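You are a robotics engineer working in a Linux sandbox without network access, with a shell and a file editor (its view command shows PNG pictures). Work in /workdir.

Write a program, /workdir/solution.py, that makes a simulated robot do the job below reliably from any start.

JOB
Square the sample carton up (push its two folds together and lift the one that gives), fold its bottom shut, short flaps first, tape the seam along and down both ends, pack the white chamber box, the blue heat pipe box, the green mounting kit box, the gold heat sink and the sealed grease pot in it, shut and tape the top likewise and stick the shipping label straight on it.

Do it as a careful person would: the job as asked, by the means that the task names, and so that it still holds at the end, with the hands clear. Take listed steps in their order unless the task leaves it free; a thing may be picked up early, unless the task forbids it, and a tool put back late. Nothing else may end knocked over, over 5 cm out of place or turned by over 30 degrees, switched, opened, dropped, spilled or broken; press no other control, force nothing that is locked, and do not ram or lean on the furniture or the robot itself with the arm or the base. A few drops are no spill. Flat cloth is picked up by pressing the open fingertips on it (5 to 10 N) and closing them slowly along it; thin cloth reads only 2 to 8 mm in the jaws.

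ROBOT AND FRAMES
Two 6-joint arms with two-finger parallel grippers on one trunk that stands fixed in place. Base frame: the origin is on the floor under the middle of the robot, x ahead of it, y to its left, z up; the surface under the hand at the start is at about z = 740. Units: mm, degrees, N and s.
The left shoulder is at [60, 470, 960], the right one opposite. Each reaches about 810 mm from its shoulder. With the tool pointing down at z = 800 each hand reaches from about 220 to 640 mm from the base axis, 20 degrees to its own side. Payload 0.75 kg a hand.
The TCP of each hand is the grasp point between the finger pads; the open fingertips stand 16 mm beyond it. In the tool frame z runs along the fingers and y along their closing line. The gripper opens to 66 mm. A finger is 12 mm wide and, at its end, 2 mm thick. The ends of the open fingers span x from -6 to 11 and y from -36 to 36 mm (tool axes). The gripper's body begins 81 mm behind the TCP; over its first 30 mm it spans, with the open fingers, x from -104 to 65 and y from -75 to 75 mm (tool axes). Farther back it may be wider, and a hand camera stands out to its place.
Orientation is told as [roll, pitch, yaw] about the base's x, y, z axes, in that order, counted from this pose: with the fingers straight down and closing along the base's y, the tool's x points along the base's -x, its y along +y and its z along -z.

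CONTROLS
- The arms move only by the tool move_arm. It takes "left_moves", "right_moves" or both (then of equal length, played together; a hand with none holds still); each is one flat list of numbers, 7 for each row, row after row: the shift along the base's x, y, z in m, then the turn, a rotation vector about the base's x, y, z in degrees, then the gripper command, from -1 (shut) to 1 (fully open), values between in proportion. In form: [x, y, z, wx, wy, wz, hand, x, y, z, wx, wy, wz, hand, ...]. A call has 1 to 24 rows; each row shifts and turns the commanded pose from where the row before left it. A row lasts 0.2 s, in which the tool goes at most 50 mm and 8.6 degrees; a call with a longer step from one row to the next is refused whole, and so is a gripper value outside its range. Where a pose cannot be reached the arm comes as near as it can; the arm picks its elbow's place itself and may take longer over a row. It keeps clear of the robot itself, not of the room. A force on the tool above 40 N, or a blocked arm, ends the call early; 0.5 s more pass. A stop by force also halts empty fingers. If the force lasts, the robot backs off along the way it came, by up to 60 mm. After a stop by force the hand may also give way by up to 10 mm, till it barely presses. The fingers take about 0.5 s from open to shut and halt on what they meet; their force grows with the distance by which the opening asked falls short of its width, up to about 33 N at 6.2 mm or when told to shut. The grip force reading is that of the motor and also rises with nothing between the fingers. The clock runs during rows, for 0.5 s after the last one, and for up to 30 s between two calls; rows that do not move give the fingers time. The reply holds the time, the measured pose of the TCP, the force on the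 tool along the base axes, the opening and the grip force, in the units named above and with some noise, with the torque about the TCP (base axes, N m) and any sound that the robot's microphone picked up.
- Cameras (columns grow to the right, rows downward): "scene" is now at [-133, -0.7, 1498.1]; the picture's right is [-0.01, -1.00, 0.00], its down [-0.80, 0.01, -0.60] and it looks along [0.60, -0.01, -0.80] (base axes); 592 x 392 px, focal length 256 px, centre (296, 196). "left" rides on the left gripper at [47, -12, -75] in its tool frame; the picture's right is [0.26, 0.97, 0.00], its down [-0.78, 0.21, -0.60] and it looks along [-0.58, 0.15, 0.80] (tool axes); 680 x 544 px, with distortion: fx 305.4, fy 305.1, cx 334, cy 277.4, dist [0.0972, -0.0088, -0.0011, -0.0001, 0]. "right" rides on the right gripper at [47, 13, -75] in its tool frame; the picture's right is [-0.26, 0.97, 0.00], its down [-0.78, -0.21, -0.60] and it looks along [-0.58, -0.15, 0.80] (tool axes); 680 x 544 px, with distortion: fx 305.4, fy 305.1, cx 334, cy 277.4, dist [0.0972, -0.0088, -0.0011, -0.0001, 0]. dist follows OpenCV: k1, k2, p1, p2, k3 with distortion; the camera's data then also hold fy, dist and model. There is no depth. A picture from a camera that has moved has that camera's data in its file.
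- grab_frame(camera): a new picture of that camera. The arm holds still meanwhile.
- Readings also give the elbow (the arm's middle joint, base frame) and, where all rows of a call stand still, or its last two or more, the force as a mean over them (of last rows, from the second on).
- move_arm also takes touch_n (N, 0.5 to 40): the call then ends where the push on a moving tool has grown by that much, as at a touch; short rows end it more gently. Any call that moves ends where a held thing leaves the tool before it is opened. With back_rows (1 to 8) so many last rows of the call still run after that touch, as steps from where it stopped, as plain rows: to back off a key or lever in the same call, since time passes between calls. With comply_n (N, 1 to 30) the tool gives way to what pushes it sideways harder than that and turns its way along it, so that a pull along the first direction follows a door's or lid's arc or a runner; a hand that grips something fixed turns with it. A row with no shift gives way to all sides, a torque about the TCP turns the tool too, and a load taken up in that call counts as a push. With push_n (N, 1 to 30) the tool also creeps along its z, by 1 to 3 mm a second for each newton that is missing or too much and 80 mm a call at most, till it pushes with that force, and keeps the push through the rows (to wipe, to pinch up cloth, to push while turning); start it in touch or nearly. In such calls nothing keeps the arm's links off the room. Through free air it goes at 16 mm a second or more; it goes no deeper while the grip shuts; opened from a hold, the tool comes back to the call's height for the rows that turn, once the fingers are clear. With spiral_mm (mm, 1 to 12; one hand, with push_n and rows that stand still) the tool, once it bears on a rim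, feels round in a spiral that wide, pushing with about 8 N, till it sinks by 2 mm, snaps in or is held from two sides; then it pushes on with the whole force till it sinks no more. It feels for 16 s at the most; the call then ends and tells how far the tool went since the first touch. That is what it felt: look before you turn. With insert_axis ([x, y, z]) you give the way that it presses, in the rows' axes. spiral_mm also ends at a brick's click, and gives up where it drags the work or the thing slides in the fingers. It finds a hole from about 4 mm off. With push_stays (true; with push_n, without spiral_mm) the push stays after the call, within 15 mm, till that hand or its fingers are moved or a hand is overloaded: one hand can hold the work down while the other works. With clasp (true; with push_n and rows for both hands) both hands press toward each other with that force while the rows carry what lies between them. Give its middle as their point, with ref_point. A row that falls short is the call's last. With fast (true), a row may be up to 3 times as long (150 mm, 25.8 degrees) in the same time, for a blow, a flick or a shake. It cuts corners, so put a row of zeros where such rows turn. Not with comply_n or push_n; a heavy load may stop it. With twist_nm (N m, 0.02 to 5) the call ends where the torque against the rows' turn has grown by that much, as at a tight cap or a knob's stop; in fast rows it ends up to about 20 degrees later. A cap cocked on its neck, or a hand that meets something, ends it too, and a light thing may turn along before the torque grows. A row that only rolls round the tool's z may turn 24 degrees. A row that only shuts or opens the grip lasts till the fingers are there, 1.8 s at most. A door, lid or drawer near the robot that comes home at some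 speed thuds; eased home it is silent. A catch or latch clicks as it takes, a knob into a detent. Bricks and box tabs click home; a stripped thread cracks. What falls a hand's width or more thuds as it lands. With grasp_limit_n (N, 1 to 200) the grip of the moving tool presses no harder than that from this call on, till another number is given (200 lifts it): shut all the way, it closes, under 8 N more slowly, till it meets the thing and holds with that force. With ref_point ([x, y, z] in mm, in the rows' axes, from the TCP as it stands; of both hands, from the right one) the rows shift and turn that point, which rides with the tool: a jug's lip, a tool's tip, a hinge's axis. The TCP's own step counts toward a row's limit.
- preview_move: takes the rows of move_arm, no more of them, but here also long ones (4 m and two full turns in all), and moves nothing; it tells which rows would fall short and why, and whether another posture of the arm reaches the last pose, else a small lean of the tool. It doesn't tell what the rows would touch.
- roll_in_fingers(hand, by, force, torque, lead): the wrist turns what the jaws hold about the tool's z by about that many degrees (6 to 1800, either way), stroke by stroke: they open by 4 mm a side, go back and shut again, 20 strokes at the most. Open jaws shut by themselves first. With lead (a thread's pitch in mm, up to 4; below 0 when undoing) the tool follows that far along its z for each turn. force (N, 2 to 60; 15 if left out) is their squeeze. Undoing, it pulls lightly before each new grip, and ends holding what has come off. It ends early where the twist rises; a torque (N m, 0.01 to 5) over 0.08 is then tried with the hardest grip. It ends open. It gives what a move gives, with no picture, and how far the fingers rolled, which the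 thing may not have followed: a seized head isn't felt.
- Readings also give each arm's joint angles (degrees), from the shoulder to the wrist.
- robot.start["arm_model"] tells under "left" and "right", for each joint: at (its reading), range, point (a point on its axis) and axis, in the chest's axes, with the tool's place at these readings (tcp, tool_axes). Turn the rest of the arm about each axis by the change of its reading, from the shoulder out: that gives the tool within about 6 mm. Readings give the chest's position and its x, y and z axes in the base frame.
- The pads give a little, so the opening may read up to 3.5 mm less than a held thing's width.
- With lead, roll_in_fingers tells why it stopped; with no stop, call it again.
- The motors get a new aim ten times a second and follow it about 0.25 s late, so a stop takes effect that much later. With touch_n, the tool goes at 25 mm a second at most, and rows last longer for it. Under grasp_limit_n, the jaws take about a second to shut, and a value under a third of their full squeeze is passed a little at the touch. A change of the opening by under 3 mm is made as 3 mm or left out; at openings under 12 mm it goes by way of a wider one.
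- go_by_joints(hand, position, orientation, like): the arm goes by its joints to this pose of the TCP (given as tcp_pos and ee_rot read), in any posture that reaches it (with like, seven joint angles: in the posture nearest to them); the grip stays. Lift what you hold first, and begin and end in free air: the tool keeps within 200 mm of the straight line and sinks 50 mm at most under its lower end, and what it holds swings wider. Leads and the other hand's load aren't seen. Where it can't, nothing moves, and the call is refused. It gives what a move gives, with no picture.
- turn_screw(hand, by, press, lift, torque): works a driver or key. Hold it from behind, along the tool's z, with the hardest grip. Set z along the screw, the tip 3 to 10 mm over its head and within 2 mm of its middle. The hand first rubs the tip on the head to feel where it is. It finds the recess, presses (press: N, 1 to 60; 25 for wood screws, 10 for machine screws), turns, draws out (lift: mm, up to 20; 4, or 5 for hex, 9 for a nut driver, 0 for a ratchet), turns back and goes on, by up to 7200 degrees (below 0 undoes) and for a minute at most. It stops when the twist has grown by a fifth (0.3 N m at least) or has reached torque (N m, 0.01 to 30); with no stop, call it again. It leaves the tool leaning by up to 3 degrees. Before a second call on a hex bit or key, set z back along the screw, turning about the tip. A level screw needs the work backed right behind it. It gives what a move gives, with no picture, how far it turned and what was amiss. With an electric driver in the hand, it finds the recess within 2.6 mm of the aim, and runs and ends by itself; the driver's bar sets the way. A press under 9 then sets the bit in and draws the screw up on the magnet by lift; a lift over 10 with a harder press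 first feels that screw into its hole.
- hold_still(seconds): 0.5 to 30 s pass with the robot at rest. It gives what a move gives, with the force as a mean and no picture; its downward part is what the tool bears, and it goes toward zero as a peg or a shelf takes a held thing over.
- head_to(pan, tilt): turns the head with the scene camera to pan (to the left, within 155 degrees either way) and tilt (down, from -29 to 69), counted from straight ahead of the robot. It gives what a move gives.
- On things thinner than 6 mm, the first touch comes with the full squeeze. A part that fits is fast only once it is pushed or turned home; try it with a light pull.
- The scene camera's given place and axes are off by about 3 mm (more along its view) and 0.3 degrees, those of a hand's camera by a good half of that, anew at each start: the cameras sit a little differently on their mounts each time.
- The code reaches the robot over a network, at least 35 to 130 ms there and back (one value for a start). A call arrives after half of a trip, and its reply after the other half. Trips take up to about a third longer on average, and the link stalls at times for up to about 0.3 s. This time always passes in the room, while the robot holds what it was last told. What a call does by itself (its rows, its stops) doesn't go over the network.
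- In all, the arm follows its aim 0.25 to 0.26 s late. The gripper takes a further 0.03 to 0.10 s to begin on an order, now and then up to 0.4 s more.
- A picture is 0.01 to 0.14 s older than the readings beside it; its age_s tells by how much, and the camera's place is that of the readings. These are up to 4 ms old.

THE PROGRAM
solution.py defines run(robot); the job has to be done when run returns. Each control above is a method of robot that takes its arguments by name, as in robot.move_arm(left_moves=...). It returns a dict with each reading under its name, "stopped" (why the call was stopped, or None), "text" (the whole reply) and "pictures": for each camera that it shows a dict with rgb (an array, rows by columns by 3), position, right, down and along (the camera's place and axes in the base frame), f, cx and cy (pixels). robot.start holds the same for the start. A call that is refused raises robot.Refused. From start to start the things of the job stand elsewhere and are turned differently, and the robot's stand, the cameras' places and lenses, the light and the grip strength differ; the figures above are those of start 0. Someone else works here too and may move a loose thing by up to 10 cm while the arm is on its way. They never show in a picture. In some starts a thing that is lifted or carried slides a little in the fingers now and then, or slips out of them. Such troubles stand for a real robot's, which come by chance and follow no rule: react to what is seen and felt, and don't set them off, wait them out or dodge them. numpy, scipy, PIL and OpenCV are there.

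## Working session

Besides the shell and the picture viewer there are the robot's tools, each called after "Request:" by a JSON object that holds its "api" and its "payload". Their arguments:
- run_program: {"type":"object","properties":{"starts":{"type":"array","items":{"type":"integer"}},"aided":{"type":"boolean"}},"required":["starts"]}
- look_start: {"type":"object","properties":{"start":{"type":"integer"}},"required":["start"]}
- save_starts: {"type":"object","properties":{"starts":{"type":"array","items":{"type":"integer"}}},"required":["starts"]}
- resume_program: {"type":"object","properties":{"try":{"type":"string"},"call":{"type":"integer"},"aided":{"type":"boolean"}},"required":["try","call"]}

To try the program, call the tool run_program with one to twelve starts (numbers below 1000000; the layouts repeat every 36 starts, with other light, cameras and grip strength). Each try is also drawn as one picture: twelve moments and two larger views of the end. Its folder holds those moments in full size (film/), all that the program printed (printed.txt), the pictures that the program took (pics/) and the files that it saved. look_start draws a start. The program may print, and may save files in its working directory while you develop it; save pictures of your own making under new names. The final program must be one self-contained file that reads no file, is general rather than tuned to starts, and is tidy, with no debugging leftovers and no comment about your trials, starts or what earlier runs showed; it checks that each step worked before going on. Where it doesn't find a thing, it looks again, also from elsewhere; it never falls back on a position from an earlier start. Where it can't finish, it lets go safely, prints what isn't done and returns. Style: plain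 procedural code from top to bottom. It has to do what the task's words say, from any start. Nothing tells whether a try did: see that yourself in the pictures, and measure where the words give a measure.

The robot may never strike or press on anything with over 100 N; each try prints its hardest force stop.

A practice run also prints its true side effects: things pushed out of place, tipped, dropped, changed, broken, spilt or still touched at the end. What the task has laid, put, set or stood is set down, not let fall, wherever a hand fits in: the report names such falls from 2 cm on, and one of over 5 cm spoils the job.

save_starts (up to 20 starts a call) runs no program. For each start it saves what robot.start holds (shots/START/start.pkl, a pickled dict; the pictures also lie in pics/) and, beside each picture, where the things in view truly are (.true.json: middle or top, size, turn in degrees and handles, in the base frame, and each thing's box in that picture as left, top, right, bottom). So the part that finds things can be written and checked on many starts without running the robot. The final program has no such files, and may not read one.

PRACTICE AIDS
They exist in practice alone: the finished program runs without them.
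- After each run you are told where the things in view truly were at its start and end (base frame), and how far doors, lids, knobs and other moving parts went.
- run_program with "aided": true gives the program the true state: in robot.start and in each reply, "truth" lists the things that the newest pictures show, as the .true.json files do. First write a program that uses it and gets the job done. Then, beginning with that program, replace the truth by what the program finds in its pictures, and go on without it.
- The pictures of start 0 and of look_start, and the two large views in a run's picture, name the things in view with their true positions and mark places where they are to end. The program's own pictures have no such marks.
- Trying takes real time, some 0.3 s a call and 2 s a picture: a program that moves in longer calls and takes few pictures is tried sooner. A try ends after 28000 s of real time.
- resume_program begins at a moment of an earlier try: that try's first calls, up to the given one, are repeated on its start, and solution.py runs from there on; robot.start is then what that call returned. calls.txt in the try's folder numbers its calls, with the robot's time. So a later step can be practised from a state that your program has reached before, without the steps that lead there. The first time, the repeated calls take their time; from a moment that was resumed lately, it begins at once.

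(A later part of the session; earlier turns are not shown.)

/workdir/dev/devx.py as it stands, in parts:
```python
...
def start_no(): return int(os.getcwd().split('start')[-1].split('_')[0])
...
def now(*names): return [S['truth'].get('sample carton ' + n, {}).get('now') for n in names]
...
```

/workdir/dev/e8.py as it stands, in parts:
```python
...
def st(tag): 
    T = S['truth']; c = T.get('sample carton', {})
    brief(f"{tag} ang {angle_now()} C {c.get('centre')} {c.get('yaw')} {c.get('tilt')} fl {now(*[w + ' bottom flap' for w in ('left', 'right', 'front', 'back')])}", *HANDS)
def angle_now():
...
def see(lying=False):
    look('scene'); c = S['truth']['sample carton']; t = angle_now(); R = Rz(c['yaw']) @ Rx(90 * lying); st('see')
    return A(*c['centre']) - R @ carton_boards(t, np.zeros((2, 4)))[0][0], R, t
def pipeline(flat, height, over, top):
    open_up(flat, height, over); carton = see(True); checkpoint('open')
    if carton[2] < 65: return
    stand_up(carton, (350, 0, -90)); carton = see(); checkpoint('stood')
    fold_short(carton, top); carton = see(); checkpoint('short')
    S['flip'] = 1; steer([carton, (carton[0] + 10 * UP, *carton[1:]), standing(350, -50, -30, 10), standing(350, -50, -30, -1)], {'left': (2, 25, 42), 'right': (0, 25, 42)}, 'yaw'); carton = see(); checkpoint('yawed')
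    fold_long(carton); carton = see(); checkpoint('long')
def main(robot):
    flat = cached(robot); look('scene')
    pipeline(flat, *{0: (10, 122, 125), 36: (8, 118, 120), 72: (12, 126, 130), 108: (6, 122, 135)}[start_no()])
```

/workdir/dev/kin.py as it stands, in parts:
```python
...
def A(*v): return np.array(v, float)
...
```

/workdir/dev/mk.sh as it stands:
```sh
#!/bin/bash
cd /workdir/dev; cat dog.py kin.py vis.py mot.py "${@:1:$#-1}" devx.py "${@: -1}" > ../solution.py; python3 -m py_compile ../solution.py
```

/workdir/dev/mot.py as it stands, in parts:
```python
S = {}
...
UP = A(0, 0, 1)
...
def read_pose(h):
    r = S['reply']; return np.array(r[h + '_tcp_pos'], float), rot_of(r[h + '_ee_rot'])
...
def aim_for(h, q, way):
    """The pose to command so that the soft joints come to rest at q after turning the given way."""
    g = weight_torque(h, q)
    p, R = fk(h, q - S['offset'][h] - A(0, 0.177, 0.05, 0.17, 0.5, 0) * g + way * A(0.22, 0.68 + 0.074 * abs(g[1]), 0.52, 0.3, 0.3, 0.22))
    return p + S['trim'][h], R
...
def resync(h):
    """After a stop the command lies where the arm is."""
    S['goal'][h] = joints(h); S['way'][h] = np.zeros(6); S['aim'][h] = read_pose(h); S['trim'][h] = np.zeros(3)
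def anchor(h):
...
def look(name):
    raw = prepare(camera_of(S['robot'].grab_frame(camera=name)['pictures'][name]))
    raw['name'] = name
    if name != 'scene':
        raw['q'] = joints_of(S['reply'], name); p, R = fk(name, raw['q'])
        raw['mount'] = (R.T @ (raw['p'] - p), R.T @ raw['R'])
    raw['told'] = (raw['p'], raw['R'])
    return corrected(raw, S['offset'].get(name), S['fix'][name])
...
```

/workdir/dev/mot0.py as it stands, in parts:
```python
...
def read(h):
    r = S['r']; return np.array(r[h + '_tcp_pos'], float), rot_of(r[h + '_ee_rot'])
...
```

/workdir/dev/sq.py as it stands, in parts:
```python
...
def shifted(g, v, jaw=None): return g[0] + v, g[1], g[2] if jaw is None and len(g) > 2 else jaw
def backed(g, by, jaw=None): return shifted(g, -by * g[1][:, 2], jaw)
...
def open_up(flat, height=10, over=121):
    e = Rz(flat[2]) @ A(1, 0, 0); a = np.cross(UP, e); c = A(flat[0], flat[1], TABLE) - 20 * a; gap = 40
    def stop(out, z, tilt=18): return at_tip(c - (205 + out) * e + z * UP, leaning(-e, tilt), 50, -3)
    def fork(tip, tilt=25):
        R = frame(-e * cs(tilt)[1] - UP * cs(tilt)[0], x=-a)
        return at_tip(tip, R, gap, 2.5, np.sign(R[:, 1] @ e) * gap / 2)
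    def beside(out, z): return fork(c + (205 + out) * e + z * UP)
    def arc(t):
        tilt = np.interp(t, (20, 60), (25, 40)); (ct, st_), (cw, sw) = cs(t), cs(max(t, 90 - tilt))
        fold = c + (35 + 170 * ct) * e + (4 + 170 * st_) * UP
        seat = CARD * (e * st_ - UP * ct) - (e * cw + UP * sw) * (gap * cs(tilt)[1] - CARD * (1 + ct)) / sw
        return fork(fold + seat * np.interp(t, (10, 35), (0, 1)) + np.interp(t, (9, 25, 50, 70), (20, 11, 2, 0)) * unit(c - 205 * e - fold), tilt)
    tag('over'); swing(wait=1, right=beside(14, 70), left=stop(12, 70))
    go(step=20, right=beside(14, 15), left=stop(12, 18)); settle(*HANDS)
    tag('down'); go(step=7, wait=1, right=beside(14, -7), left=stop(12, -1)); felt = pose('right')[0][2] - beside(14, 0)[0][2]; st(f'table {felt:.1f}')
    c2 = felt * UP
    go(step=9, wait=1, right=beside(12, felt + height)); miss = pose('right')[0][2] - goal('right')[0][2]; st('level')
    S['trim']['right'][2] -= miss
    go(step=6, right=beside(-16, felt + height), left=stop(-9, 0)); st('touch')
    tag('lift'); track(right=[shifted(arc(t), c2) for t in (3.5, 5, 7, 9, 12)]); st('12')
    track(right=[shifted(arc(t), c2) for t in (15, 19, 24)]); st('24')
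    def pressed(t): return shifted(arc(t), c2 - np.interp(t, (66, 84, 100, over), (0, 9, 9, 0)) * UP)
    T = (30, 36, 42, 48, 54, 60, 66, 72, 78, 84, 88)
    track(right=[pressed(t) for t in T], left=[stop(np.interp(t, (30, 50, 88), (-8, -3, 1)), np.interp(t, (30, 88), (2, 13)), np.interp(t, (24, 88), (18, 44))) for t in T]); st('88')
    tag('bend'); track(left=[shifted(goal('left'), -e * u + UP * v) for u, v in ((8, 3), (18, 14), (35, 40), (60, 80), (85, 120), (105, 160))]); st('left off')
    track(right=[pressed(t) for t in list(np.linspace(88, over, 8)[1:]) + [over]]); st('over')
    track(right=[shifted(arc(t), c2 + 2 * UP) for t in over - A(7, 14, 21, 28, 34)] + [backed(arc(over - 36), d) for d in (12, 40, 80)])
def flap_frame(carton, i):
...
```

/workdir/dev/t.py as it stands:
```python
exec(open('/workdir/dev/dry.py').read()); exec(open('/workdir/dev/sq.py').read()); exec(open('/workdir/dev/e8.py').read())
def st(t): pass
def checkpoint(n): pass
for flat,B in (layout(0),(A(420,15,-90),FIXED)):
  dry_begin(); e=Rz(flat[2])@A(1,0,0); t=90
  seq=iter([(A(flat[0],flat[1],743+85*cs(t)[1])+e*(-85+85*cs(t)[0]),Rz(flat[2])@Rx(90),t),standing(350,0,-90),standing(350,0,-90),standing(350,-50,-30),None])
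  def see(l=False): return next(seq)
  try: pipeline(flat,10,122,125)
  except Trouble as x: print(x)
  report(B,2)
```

Request:
{"api": "run_program", "payload": {"starts": [0,36,72,108], "aided": true}}

```text
start 0: the program ran to its end; ended at 26 s after 17 calls; force stops 1, the hardest at 40 N; side effects: none; picture: runs/011_start0/film.png
truly, at the start (base frame, mm): sample carton middle [404.0, -34.0, 742.0], turned -72.0 degrees; white chamber box middle [250.0, 243.0, 754.0], turned -126.0 degrees; sample carton inside top [362.0, -47.0, 828.0], turned -72.0 degrees; blue heat pipe box middle [433.0, 216.0, 753.0], turned -177.0 degrees; green mounting kit box middle [607.0, -48.0, 755.0], turned -88.0 degrees; gold heat sink middle [363.0, 372.0, 755.0], turned -146.0 degrees; sealed grease pot middle [579.0, 124.0, 757.0], turned -157.0 degrees; shipping label middle [605.0, -424.0, 815.0], turned -77.0 degrees; sample carton front bottom flap middle [315.0, -62.0, 742.0], turned to 0.0 degrees (shut 90.0, open 0.0); sample carton back bottom flap middle [367.0, -224.0, 752.0], turned to 0.0 degrees (shut 90.0, open 0.0); sample carton left bottom flap middle [308.0, -28.0, 749.0], turned to 0.0 degrees (shut 90.0, open 0.0); sample carton back wall middle [456.0, -195.0, 752.0], turned to 178.0 degrees (shut 90.0, open 0.0); sample carton left wall middle [394.0, 0.0, 749.0], turned to 2.0 degrees (shut 90.0, open 0.0); sample carton front top flap middle [494.0, -5.0, 742.0], turned to 0.0 degrees (shut 90.0, open 0.0); sample carton left top flap middle [479.0, 27.0, 749.0], turned to 0.0 degrees (shut 90.0, open 0.0); sample carton back top flap middle [546.0, -167.0, 752.0], turned to 0.0 degrees (shut 90.0, open 0.0)
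truly, at the end (base frame, mm): sample carton middle [419.0, -67.0, 742.0], turned -69.0 degrees; white chamber box middle [250.0, 243.0, 754.0], turned -126.0 degrees; blue heat pipe box middle [433.0, 216.0, 753.0], turned -177.0 degrees; green mounting kit box middle [607.0, -48.0, 755.0], turned -88.0 degrees; gold heat sink middle [363.0, 372.0, 755.0], turned -146.0 degrees; sealed grease pot middle [579.0, 124.0, 757.0], turned -157.0 degrees; shipping label middle [605.0, -424.0, 815.0], turned -77.0 degrees; sample carton back wall middle [451.0, -149.0, 891.0], turned to 121.0 degrees (shut 90.0, open 0.0); sample carton back bottom flap middle [364.0, -183.0, 891.0], turned to 0.0 degrees (shut 90.0, open 0.0); sample carton back top flap middle [538.0, -115.0, 891.0], turned to 0.0 degrees (shut 90.0, open 0.0); sample carton right wall middle [480.0, -221.0, 816.0], turned to 59.0 degrees (shut 90.0, open 0.0); sample carton right bottom flap middle [396.0, -254.0, 815.0], turned to -0.0 degrees (shut 90.0, open 0.0); sample carton right top flap middle [563.0, -188.0, 815.0], turned to -0.0 degrees (shut 90.0, open 0.0); sample carton left wall middle [391.0, 5.0, 818.0], turned to 59.0 degrees (shut 90.0, open 0.0); sample carton left bottom flap middle [307.0, -28.0, 818.0], turned to 0.0 degrees (shut 90.0, open 0.0); sample carton left top flap middle [474.0, 38.0, 818.0], turned to 0.0 degrees (shut 90.0, open 0.0)
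truly, parts that move: sample carton front bottom flap turns from 90 (shut) to 0 (open) degrees: 0 at the start, 0 to 0.1 on the way, 0.1 at the end; sample carton back bottom flap turns from 90 (shut) to 0 (open) degrees: 0 at the start, 0 to 0 on the way, 0 at the end; sample carton left bottom flap turns from 90 (shut) to 0 (open) degrees: 0 at the start, 0 to 0 on the way, 0 at the end; sample carton back wall turns from 90 (shut) to 0 (open) degrees: 178 at the start, 54.7 to 178 on the way, 121 at the end; sample carton left wall turns from 90 (shut) to 0 (open) degrees: 2 at the start, 2 to 125.3 on the way, 59 at the end; sample carton front top flap turns from 90 (shut) to 0 (open) degrees: 0 at the start, 0 to 0.1 on the way, 0.1 at the end; sample carton left top flap turns from 90 (shut) to 0 (open) degrees: 0 at the start, 0 to 0 on the way, 0 at the end; sample carton back top flap turns from 90 (shut) to 0 (open) degrees: 0 at the start, 0 to 0 on the way, 0 at the end

start 36: the program ran to its end; ended at 26 s after 17 calls; force stops 1, the hardest at 40 N; side effects: none; picture: runs/011_start36/film.png
truly, at the start (base frame, mm): sample carton middle [404.0, -34.0, 742.0], turned -72.0 degrees; white chamber box middle [250.0, 243.0, 754.0], turned -126.0 degrees; sample carton inside top [362.0, -47.0, 828.0], turned -72.0 degrees; blue heat pipe box middle [433.0, 216.0, 753.0], turned -177.0 degrees; green mounting kit box middle [607.0, -48.0, 755.0], turned -88.0 degrees; gold heat sink middle [363.0, 372.0, 755.0], turned -146.0 degrees; sealed grease pot middle [579.0, 124.0, 757.0], turned -157.0 degrees; shipping label middle [605.0, -424.0, 815.0], turned -77.0 degrees; sample carton back bottom flap middle [367.0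, -224.0, 752.0], turned to 0.0 degrees (shut 90.0, open 0.0); sample carton front bottom flap middle [315.0, -62.0, 742.0], turned to 0.0 degrees (shut 90.0, open 0.0); sample carton left bottom flap middle [308.0, -28.0, 749.0], turned to 0.0 degrees (shut 90.0, open 0.0); sample carton left wall middle [394.0, 0.0, 749.0], turned to 2.0 degrees (shut 90.0, open 0.0); sample carton back wall middle [456.0, -195.0, 752.0], turned to 178.0 degrees (shut 90.0, open 0.0); sample carton left top flap middle [479.0, 27.0, 749.0], turned to 0.0 degrees (shut 90.0, open 0.0); sample carton front top flap middle [494.0, -5.0, 742.0], turned to 0.0 degrees (shut 90.0, open 0.0); sample carton back top flap middle [546.0, -167.0, 752.0], turned to 0.0 degrees (shut 90.0, open 0.0)
truly, at the end (base frame, mm): sample carton middle [415.0, -59.0, 742.0], turned -69.0 degrees; white chamber box middle [250.0, 243.0, 754.0], turned -126.0 degrees; sample carton inside top [373.0, -75.0, 828.0], turned -69.0 degrees; blue heat pipe box middle [433.0, 216.0, 753.0], turned -177.0 degrees; gold heat sink middle [363.0, 372.0, 755.0], turned -146.0 degrees; sealed grease pot middle [579.0, 124.0, 757.0], turned -157.0 degrees; shipping label middle [605.0, -424.0, 815.0], turned -77.0 degrees; sample carton back wall middle [456.0, -169.0, 868.0], turned to 133.9 degrees (shut 90.0, open 0.0); sample carton back bottom flap middle [368.0, -202.0, 868.0], turned to 0.0 degrees (shut 90.0, open 0.0); sample carton back top flap middle [544.0, -136.0, 868.0], turned to 0.0 degrees (shut 90.0, open 0.0); sample carton right wall middle [478.0, -228.0, 804.0], turned to 46.1 degrees (shut 90.0, open 0.0); sample carton right bottom flap middle [394.0, -260.0, 804.0], turned to -0.0 degrees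 (shut 90.0, open 0.0); sample carton right top flap middle [562.0, -196.0, 804.0], turned to -0.0 degrees (shut 90.0, open 0.0); sample carton left wall middle [393.0, -1.0, 806.0], turned to 46.1 degrees (shut 90.0, open 0.0); sample carton left bottom flap middle [308.0, -32.0, 806.0], turned to 0.0 degrees (shut 90.0, open 0.0); sample carton left top flap middle [477.0, 31.0, 806.0], turned to 0.0 degrees (shut 90.0, open 0.0)
truly, parts that move: sample carton back bottom flap turns from 90 (shut) to 0 (open) degrees: 0 at the start, 0 to 0 on the way, 0 at the end; sample carton front bottom flap turns from 90 (shut) to 0 (open) degrees: 0 at the start, 0 to 0.6 on the way, 0.6 at the end; sample carton left bottom flap turns from 90 (shut) to 0 (open) degrees: 0 at the start, 0 to 0 on the way, 0 at the end; sample carton left wall turns from 90 (shut) to 0 (open) degrees: 2 at the start, 2 to 116.1 on the way, 46.1 at the end; sample carton back wall turns from 90 (shut) to 0 (open) degrees: 178 at the start, 63.9 to 178 on the way, 133.9 at the end; sample carton left top flap turns from 90 (shut) to 0 (open) degrees: 0 at the start, 0 to 0 on the way, 0 at the end; sample carton front top flap turns from 90 (shut) to 0 (open) degrees: 0 at the start, 0 to 0.3 on the way, 0.3 at the end; sample carton back top flap turns from 90 (shut) to 0 (open) degrees: 0 at the start, 0 to 0 on the way, 0 at the end

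start 72: the program ran to its end; ended at 27 s after 17 calls; force stops 1, the hardest at 40 N; side effects: none; picture: runs/011_start72/film.png
truly, at the start (base frame, mm): sample carton middle [404.0, -34.0, 742.0], turned -72.0 degrees; white chamber box middle [250.0, 243.0, 754.0], turned -126.0 degrees; sample carton inside top [362.0, -47.0, 828.0], turned -72.0 degrees; blue heat pipe box middle [433.0, 216.0, 753.0], turned -177.0 degrees; green mounting kit box middle [607.0, -48.0, 755.0], turned -88.0 degrees; gold heat sink middle [363.0, 373.0, 755.0], turned -146.0 degrees; sealed grease pot middle [579.0, 125.0, 757.0], turned -157.0 degrees; shipping label middle [605.0, -424.0, 815.0], turned -77.0 degrees; sample carton left wall middle [394.0, 0.0, 749.0], turned to 2.0 degrees (shut 90.0, open 0.0); sample carton left bottom flap middle [308.0, -28.0, 749.0], turned to 0.0 degrees (shut 90.0, open 0.0); sample carton left top flap middle [479.0, 27.0, 749.0], turned to 0.0 degrees (shut 90.0, open 0.0); sample carton front bottom flap middle [315.0, -62.0, 742.0], turned to 0.0 degrees (shut 90.0, open 0.0); sample carton front top flap middle [494.0, -5.0, 742.0], turned to 0.0 degrees (shut 90.0, open 0.0); sample carton back bottom flap middle [367.0, -224.0, 752.0], turned to 0.0 degrees (shut 90.0, open 0.0); sample carton back wall middle [456.0, -195.0, 752.0], turned to 178.0 degrees (shut 90.0, open 0.0); sample carton back top flap middle [546.0, -167.0, 752.0], turned to 0.0 degrees (shut 90.0, open 0.0)
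truly, at the end (base frame, mm): sample carton middle [408.0, -38.0, 742.0], turned -72.0 degrees; white chamber box middle [250.0, 243.0, 754.0], turned -126.0 degrees; sample carton inside top [366.0, -51.0, 828.0], turned -72.0 degrees; blue heat pipe box middle [433.0, 216.0, 753.0], turned -177.0 degrees; green mounting kit box middle [607.0, -48.0, 755.0], turned -88.0 degrees; gold heat sink middle [363.0, 373.0, 755.0], turned -146.0 degrees; sealed grease pot middle [579.0, 125.0, 757.0], turned -157.0 degrees; shipping label middle [605.0, -424.0, 815.0], turned -77.0 degrees; sample carton back wall middle [461.0, -199.0, 752.0], turned to 178.0 degrees (shut 90.0, open 0.0); sample carton back bottom flap middle [372.0, -228.0, 752.0], turned to 0.0 degrees (shut 90.0, open 0.0); sample carton back top flap middle [550.0, -170.0, 752.0], turned to 0.0 degrees (shut 90.0, open 0.0); sample carton left wall middle [397.0, -4.0, 749.0], turned to 2.0 degrees (shut 90.0, open 0.0); sample carton left bottom flap middle [312.0, -32.0, 749.0], turned to 0.0 degrees (shut 90.0, open 0.0); sample carton left top flap middle [483.0, 24.0, 749.0], turned to 0.0 degrees (shut 90.0, open 0.0); sample carton front bottom flap middle [319.0, -67.0, 742.0], turned to 0.0 degrees (shut 90.0, open 0.0); sample carton front top flap middle [497.0, -8.0, 742.0], turned to 0.0 degrees (shut 90.0, open 0.0)
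truly, parts that move: sample carton left wall turns from 90 (shut) to 0 (open) degrees: 2 at the start, 2 to 2 on the way, 2 at the end; sample carton left bottom flap turns from 90 (shut) to 0 (open) degrees: 0 at the start, 0 to 0 on the way, 0 at the end; sample carton left top flap turns from 90 (shut) to 0 (open) degrees: 0 at the start, 0 to 0 on the way, 0 at the end; sample carton front bottom flap turns from 90 (shut) to 0 (open) degrees: 0 at the start, 0 to 0 on the way, 0 at the end; sample carton front top flap turns from 90 (shut) to 0 (open) degrees: 0 at the start, 0 to 0 on the way, 0 at the end; sample carton back bottom flap turns from 90 (shut) to 0 (open) degrees: 0 at the start, 0 to 0 on the way, 0 at the end; sample carton back wall turns from 90 (shut) to 0 (open) degrees: 178 at the start, 178 to 178 on the way, 178 at the end; sample carton back top flap turns from 90 (shut) to 0 (open) degrees: 0 at the start, 0 to 0 on the way, 0 at the end

start 108: the program ran to its end; ended at 26 s after 17 calls; force stops 1, the hardest at 40 N; side effects: none; picture: runs/011_start108/film.png
truly, at the start (base frame, mm): sample carton middle [404.0, -34.0, 742.0], turned -72.0 degrees; white chamber box middle [250.0, 243.0, 754.0], turned -126.0 degrees; sample carton inside top [362.0, -47.0, 828.0], turned -72.0 degrees; blue heat pipe box middle [433.0, 216.0, 753.0], turned -177.0 degrees; green mounting kit box middle [607.0, -48.0, 755.0], turned -88.0 degrees; gold heat sink middle [363.0, 372.0, 755.0], turned -146.0 degrees; sealed grease pot middle [579.0, 124.0, 757.0], turned -157.0 degrees; shipping label middle [605.0, -424.0, 815.0], turned -77.0 degrees; sample carton back bottom flap middle [367.0, -224.0,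 752.0], turned to 0.0 degrees (shut 90.0, open 0.0); sample carton front bottom flap middle [315.0, -62.0, 742.0], turned to 0.0 degrees (shut 90.0, open 0.0); sample carton left bottom flap middle [308.0, -28.0, 749.0], turned to 0.0 degrees (shut 90.0, open 0.0); sample carton back wall middle [456.0, -195.0, 752.0], turned to 178.0 degrees (shut 90.0, open 0.0); sample carton left wall middle [394.0, 0.0, 749.0], turned to 2.0 degrees (shut 90.0, open 0.0); sample carton back top flap middle [546.0, -167.0, 752.0], turned to 0.0 degrees (shut 90.0, open 0.0); sample carton front top flap middle [494.0, -5.0, 742.0], turned to 0.0 degrees (shut 90.0, open 0.0); sample carton left top flap middle [479.0, 27.0, 749.0], turned to 0.0 degrees (shut 90.0, open 0.0)
truly, at the end (base frame, mm): sample carton middle [420.0, -68.0, 742.0], turned -69.0 degrees; white chamber box middle [250.0, 243.0, 754.0], turned -126.0 degrees; sample carton inside top [378.0, -84.0, 828.0], turned -69.0 degrees; blue heat pipe box middle [433.0, 216.0, 753.0], turned -177.0 degrees; gold heat sink middle [363.0, 372.0, 755.0], turned -146.0 degrees; sealed grease pot middle [579.0, 124.0, 757.0], turned -157.0 degrees; shipping label middle [605.0, -424.0, 815.0], turned -77.0 degrees; sample carton back wall middle [448.0, -143.0, 895.0], turned to 118.3 degrees (shut 90.0, open 0.0); sample carton back bottom flap middle [360.0, -177.0, 895.0], turned to 0.0 degrees (shut 90.0, open 0.0); sample carton back top flap middle [536.0, -110.0, 895.0], turned to 0.0 degrees (shut 90.0, open 0.0); sample carton right wall middle [477.0, -220.0, 818.0], turned to 61.7 degrees (shut 90.0, open 0.0); sample carton right bottom flap middle [393.0, -251.0, 818.0], turned to -0.0 degrees (shut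 90.0, open 0.0); sample carton right top flap middle [561.0, -188.0, 818.0], turned to -0.0 degrees (shut 90.0, open 0.0); sample carton left wall middle [391.0, 8.0, 819.0], turned to 61.7 degrees (shut 90.0, open 0.0); sample carton left bottom flap middle [307.0, -24.0, 819.0], turned to -0.0 degrees (shut 90.0, open 0.0); sample carton left top flap middle [475.0, 40.0, 819.0], turned to -0.0 degrees (shut 90.0, open 0.0)
truly, parts that move: sample carton back bottom flap turns from 90 (shut) to 0 (open) degrees: 0 at the start, 0 to 0 on the way, 0 at the end; sample carton front bottom flap turns from 90 (shut) to 0 (open) degrees: 0 at the start, 0 to 0 on the way, 0 at the end; sample carton left bottom flap turns from 90 (shut) to 0 (open) degrees: 0 at the start, 0 to 0 on the way, -0 at the end; sample carton back wall turns from 90 (shut) to 0 (open) degrees: 178 at the start, 51.7 to 178 on the way, 118.3 at the end; sample carton left wall turns from 90 (shut) to 0 (open) degrees: 2 at the start, 2 to 128.3 on the way, 61.7 at the end; sample carton back top flap turns from 90 (shut) to 0 (open) degrees: 0 at the start, 0 to 0 on the way, 0 at the end; sample carton front top flap turns from 90 (shut) to 0 (open) degrees: 0 at the start, 0 to 0.1 on the way, 0.1 at the end; sample carton left top flap turns from 90 (shut) to 0 (open) degrees: 0 at the start, 0 to 0 on the way, -0 at the end
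```

```bash
cd /workdir/runs; for s in 0 36 72 108; do echo == $s; grep -v CHECKP 011_start$s/log.txt | sed 's/None/-/g' | cut -c1-170 | head -34; done
```

```text
== 0
[8] table 2.9 ang 2 C [404 -34 742] -72 0 fl [0 - 0 0] l [-1 0 5] [-13 16 17] r [2 -2 10] [-23 -7 24]
[9] level ang 2 C [404 -34 742] -72 0 fl [0 - 0 0] l [0 -1 5] [-12 15 17] r [-1 1 -2] [9 2 -7]
[10] STOP stopped in row 5 (left hand): the force on the tool passed its limit at 40 N (the readings are from after the stop); the commanded pose is now the measured one
[10] touch ang 2 C [405 -32 742] -72 0 fl [0 - 0 0] l [0 0 0] [2 -3 5] r [0 1 0] [-7 -2 1]
[11] 12 ang 12.2 C [407 -31 742] -71 0 fl [0 - 0 0] l [0 0 0] [3 -1 6] r [10 -12 6] [2 -11 -6]
[12] 24 ang 21.4 C [407 -31 742] -71 0 fl [0 - 0 0] l [0 0 0] [2 -1 4] r [10 -9 6] [2 -7 -6]
[13] 88 ang 91.9 C [408 -30 749] -69 4 fl [0 - 0 0] l [1 0 4] [1 0 2] r [6 7 30] [-11 -8 19]
[14] left off ang 88.8 C [408 -30 742] -69 0 fl [0 - 0 0] l [2 -4 8] [6 -6 -2] r [6 9 30] [-12 -8 19]
[15] over ang 125.3 C [415 -45 742] -69 0 fl [0 - 0.1 0] l [1 -2 8] [6 -6 -3] r [2 11 18] [-5 -2 5]
[17] see ang 60.3 C [419 -67 742] -69 0 fl [0 -0 0.1 0] l [1 -2 8] [5 -5 -2] r [5 3 7] [0 1 -5]
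== 36
[8] table 1.4 ang 2 C [404 -34 742] -72 0 fl [0 - 0 0] l [0 0 5] [-13 19 18] r [3 -1 8] [-17 -7 22]
[9] level ang 2 C [404 -34 742] -72 0 fl [0 - 0 0] l [0 0 5] [-13 17 18] r [-2 1 -2] [8 1 -7]
[10] STOP stopped in row 5 (left hand): the force on the tool passed its limit at 40 N (the readings are from after the stop); the commanded pose is now the measured one
[10] touch ang 2 C [406 -29 742] -72 0 fl [0 - 0 0] l [1 0 0] [5 -6 3] r [0 0 0] [-2 0 0]
[11] 12 ang 9.3 C [407 -27 745] -72 2 fl [0 - 0 0] l [1 1 0] [0 -1 3] r [9 -11 6] [2 -10 -7]
[12] 24 ang 16.1 C [407 -27 748] -71 3 fl [0 - 0 0] l [1 1 0] [1 0 3] r [10 -11 7] [2 -7 -5]
[13] 88 ang 91.8 C [408 -29 749] -69 4 fl [0 - 0 0] l [2 1 4] [1 0 1] r [6 6 30] [-13 -8 18]
[14] left off ang 88.8 C [409 -28 742] -69 0 fl [0 - -0 0] l [2 -3 9] [6 -5 -1] r [6 8 30] [-12 -7 18]
[15] over ang 116.1 C [408 -29 742] -69 0 fl [0 - 0.1 0] l [1 -2 9] [5 -6 -2] r [1 11 24] [-9 -3 12]
[17] see ang 46.8 C [415 -59 742] -69 0 fl [0 -0 0.6 0] l [1 -1 9] [5 -5 -3] r [4 2 8] [2 0 -6]
== 72
[8] table 3.6 ang 2 C [404 -34 742] -72 0 fl [0 - 0 0] l [1 -1 4] [-11 15 14] r [2 -1 11] [-19 -8 25]
[9] level ang 2 C [404 -34 742] -72 0 fl [0 - 0 0] l [1 -1 4] [-11 15 15] r [-1 0 -1] [10 1 -7]
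[10] STOP stopped in row 5 (left hand): the force on the tool passed its limit at 40 N (the readings are from after the stop); the commanded pose is now the measured one
[10] touch ang 2 C [406 -30 742] -72 0 fl [0 - 0 0] l [0 0 0] [4 -3 4] r [0 0 0] [-4 -1 0]
[11] 12 ang 2 C [406 -30 742] -72 0 fl [0 - 0 0] l [0 0 0] [4 -3 2] r [4 2 7] [2 1 -6]
[12] 24 ang 2 C [406 -30 742] -72 0 fl [0 - 0 0] l [0 0 0] [3 -4 2] r [4 2 7] [1 1 -6]
[13] 88 ang 2 C [408 -38 742] -72 0 fl [0 - 0 0] l [1 -2 7] [1 -3 4] r [4 3 7] [-9 -4 1]
[14] left off ang 2 C [408 -38 742] -72 0 fl [0 - 0 0] l [3 -2 9] [6 -6 -3] r [5 4 7] [-8 -3 0]
[15] over ang 2 C [408 -38 742] -72 0 fl [0 - 0 0] l [2 -1 8] [6 -6 -3] r [4 3 8] [-8 -6 2]
[17] see ang 2 C [408 -38 742] -72 0 fl [0 - 0 0] l [2 -1 8] [5 -4 -3] r [5 3 7] [1 1 -5]
== 108
[8] table 1.8 ang 2 C [404 -34 742] -72 0 fl [0 - 0 0] l [0 0 5] [-14 18 20] r [2 -1 9] [-18 -6 20]
[9] level ang 2 C [404 -34 742] -72 0 fl [0 - 0 0] l [0 0 5] [-13 17 18] r [-3 0 -1] [7 1 -7]
[10] STOP stopped in row 5 (left hand): the force on the tool passed its limit at 40 N (the readings are from after the stop); the commanded pose is now the measured one
[10] touch ang 2 C [405 -30 742] -72 0 fl [0 - 0 0] l [0 0 0] [2 -2 6] r [0 0 0] [-5 -1 1]
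[11] 12 ang 2 C [406 -29 752] -71 5 fl [0 - 0 0] l [0 1 0] [2 -1 5] r [9 -12 5] [2 -10 -6]
[12] 24 ang 2 C [406 -27 760] -71 9 fl [0 - 0 0] l [0 1 0] [1 -2 5] r [11 -13 7] [2 -10 -4]
[13] 88 ang 92.5 C [408 -32 749] -69 4 fl [-0 - 0 -0] l [2 0 4] [2 -2 2] r [6 5 30] [-11 -8 20]
[14] left off ang 89.9 C [409 -31 742] -69 0 fl [-0 - -0 0] l [3 -4 7] [7 -6 -2] r [6 9 30] [-13 -8 18]
[15] over ang 128.3 C [419 -56 742] -69 0 fl [-0 - 0 0] l [2 -2 7] [6 -7 -2] r [3 6 12] [-6 -4 4]
[17] see ang 62.7 C [420 -68 742] -69 0 fl [-0 -0 0 0] l [2 -2 7] [5 -6 -4] r [4 1 7] [1 1 -5]
```

```bash
cd /workdir
cd dev; python3 - <<'EOF'
s=open('mot.py').read()
s=s.replace("S['aim'][h] = read_pose(h); S['trim'][h] = np.zeros(3)","S['trim'][h] = np.zeros(3); S['aim'][h] = aim_for(h, S['goal'][h], 0)")
open('mot.py','w').write(s)
s=open('sq.py').read()
s=s.replace("tilt = np.interp(t, (20, 60), (25, 40));","tilt = np.interp(t, (20, 60, 100, 160), (25, 40, 40, 10));")
s=s.replace("right=beside(14, -7), left=stop(12, -1))","right=beside(14, -5), left=stop(12, 2))").replace("right=beside(-16, felt + height), left=stop(-9, 0))","right=beside(-19, felt + height), left=stop(-5, 3))")
s=s.replace("(9, 25, 50, 70), (20, 11, 2, 0)","(9, 25, 50, 70), (22, 13, 2, 0)").replace("(30, 50, 88), (-8, -3, 1)","(30, 50, 88), (-5, -3, 1)").replace("np.interp(t, (30, 88), (2, 13))","np.interp(t, (30, 88), (4, 13))")
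s=s.replace("np.interp(t, (66, 84, 100, over), (0, 9, 9, 0))","np.interp(t, (66, 84, 95, 120), (0, 3, 3, 0))")
s=s.replace("np.linspace(88, over, 8)[1:]) + [over]]); st('over')","np.linspace(88, over, 10)[1:]) + [over] * S.get('dwell', 2)]); st('over')")
s=s.replace("for t in over - A(7, 14, 21, 28, 34)] + [backed(arc(over - 36), d) for d in (12, 40, 80)])","for t in np.linspace(over, 104, 7)[1:]] + [shifted(arc(t), d * UP) for t, d in ((98, 6), (93, 12), (88, 24), (85, 45), (85, 80))])")
s=s.replace("((8, 3), (18, 14), (35, 40), (60, 80), (85, 120), (105, 160))","((8, 3), (18, 14), (35, 40), (60, 80), (85, 120), (110, 160), (140, 190))")
open('sq.py','w').write(s)
s=open('e8.py').read()
s=s.replace("{0: (10, 122, 125), 36: (8, 118, 120), 72: (12, 126, 130), 108: (6, 122, 135)}[start_no()])","{0: (9.5, 146, 125), 36: (8, 152, 140), 72: (11, 140, 150), 108: (9.5, 140, 130)}[start_no()])").replace("look('scene')\n    pipeline","look('scene'); S['dwell'] = 15 if start_no() == 108 else 2\n    pipeline").replace("if carton[2] < 35","if not 68 < carton[2] < 112").replace("if carton[2] < 65","if not 68 < carton[2] < 112")
s=s.replace('''C {c.get('centre')} {c.get('yaw')} {c.get('tilt')} fl {now(*[w + ' bottom flap' for w in ('left', 'right', 'front', 'back')])}"''','''C {c.get('centre')} {c.get('yaw')} {c.get('tilt')} {now(*[w + ' bottom flap' for w in ('left', 'right', 'front', 'back')]) if c.get('tilt', 0) > 45 else ''}"''')
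open('e8.py','w').write(s)
EOF
timeout 100 python3 t.py | cut -c1-150 | sed -n '4p;5p;17p;18p'; ./mk.sh sq.py e8.py
```

```text
bend       n29 | l q[-30 -15 139 -57 33 84] |q5|>22 dq19 blue 16 | r q[24 20 84 41 75 -4] |q5|>59 dq4 platform 163 gap 214
stand reach n50 | l q[-49 29 137 2 -57 48] |q5|>4 dq10 white 34 | r q[14 39 109 -87 -65 -14] |q5|>0 dq9 table 55 gap 266
lift       n19 | l q[-16 34 119 -77 43 141] |q5|>32 dq6 table 31 | r q[43 29 87 43 43 16] |q5|>33 dq4 table 73 gap 206
bend       n29 | l q[7 5 116 -46 72 118] |q5|>43 dq7 table 34 | r q[42 22 80 36 54 27] |q5|>43 dq6 platform 143 gap 214
```

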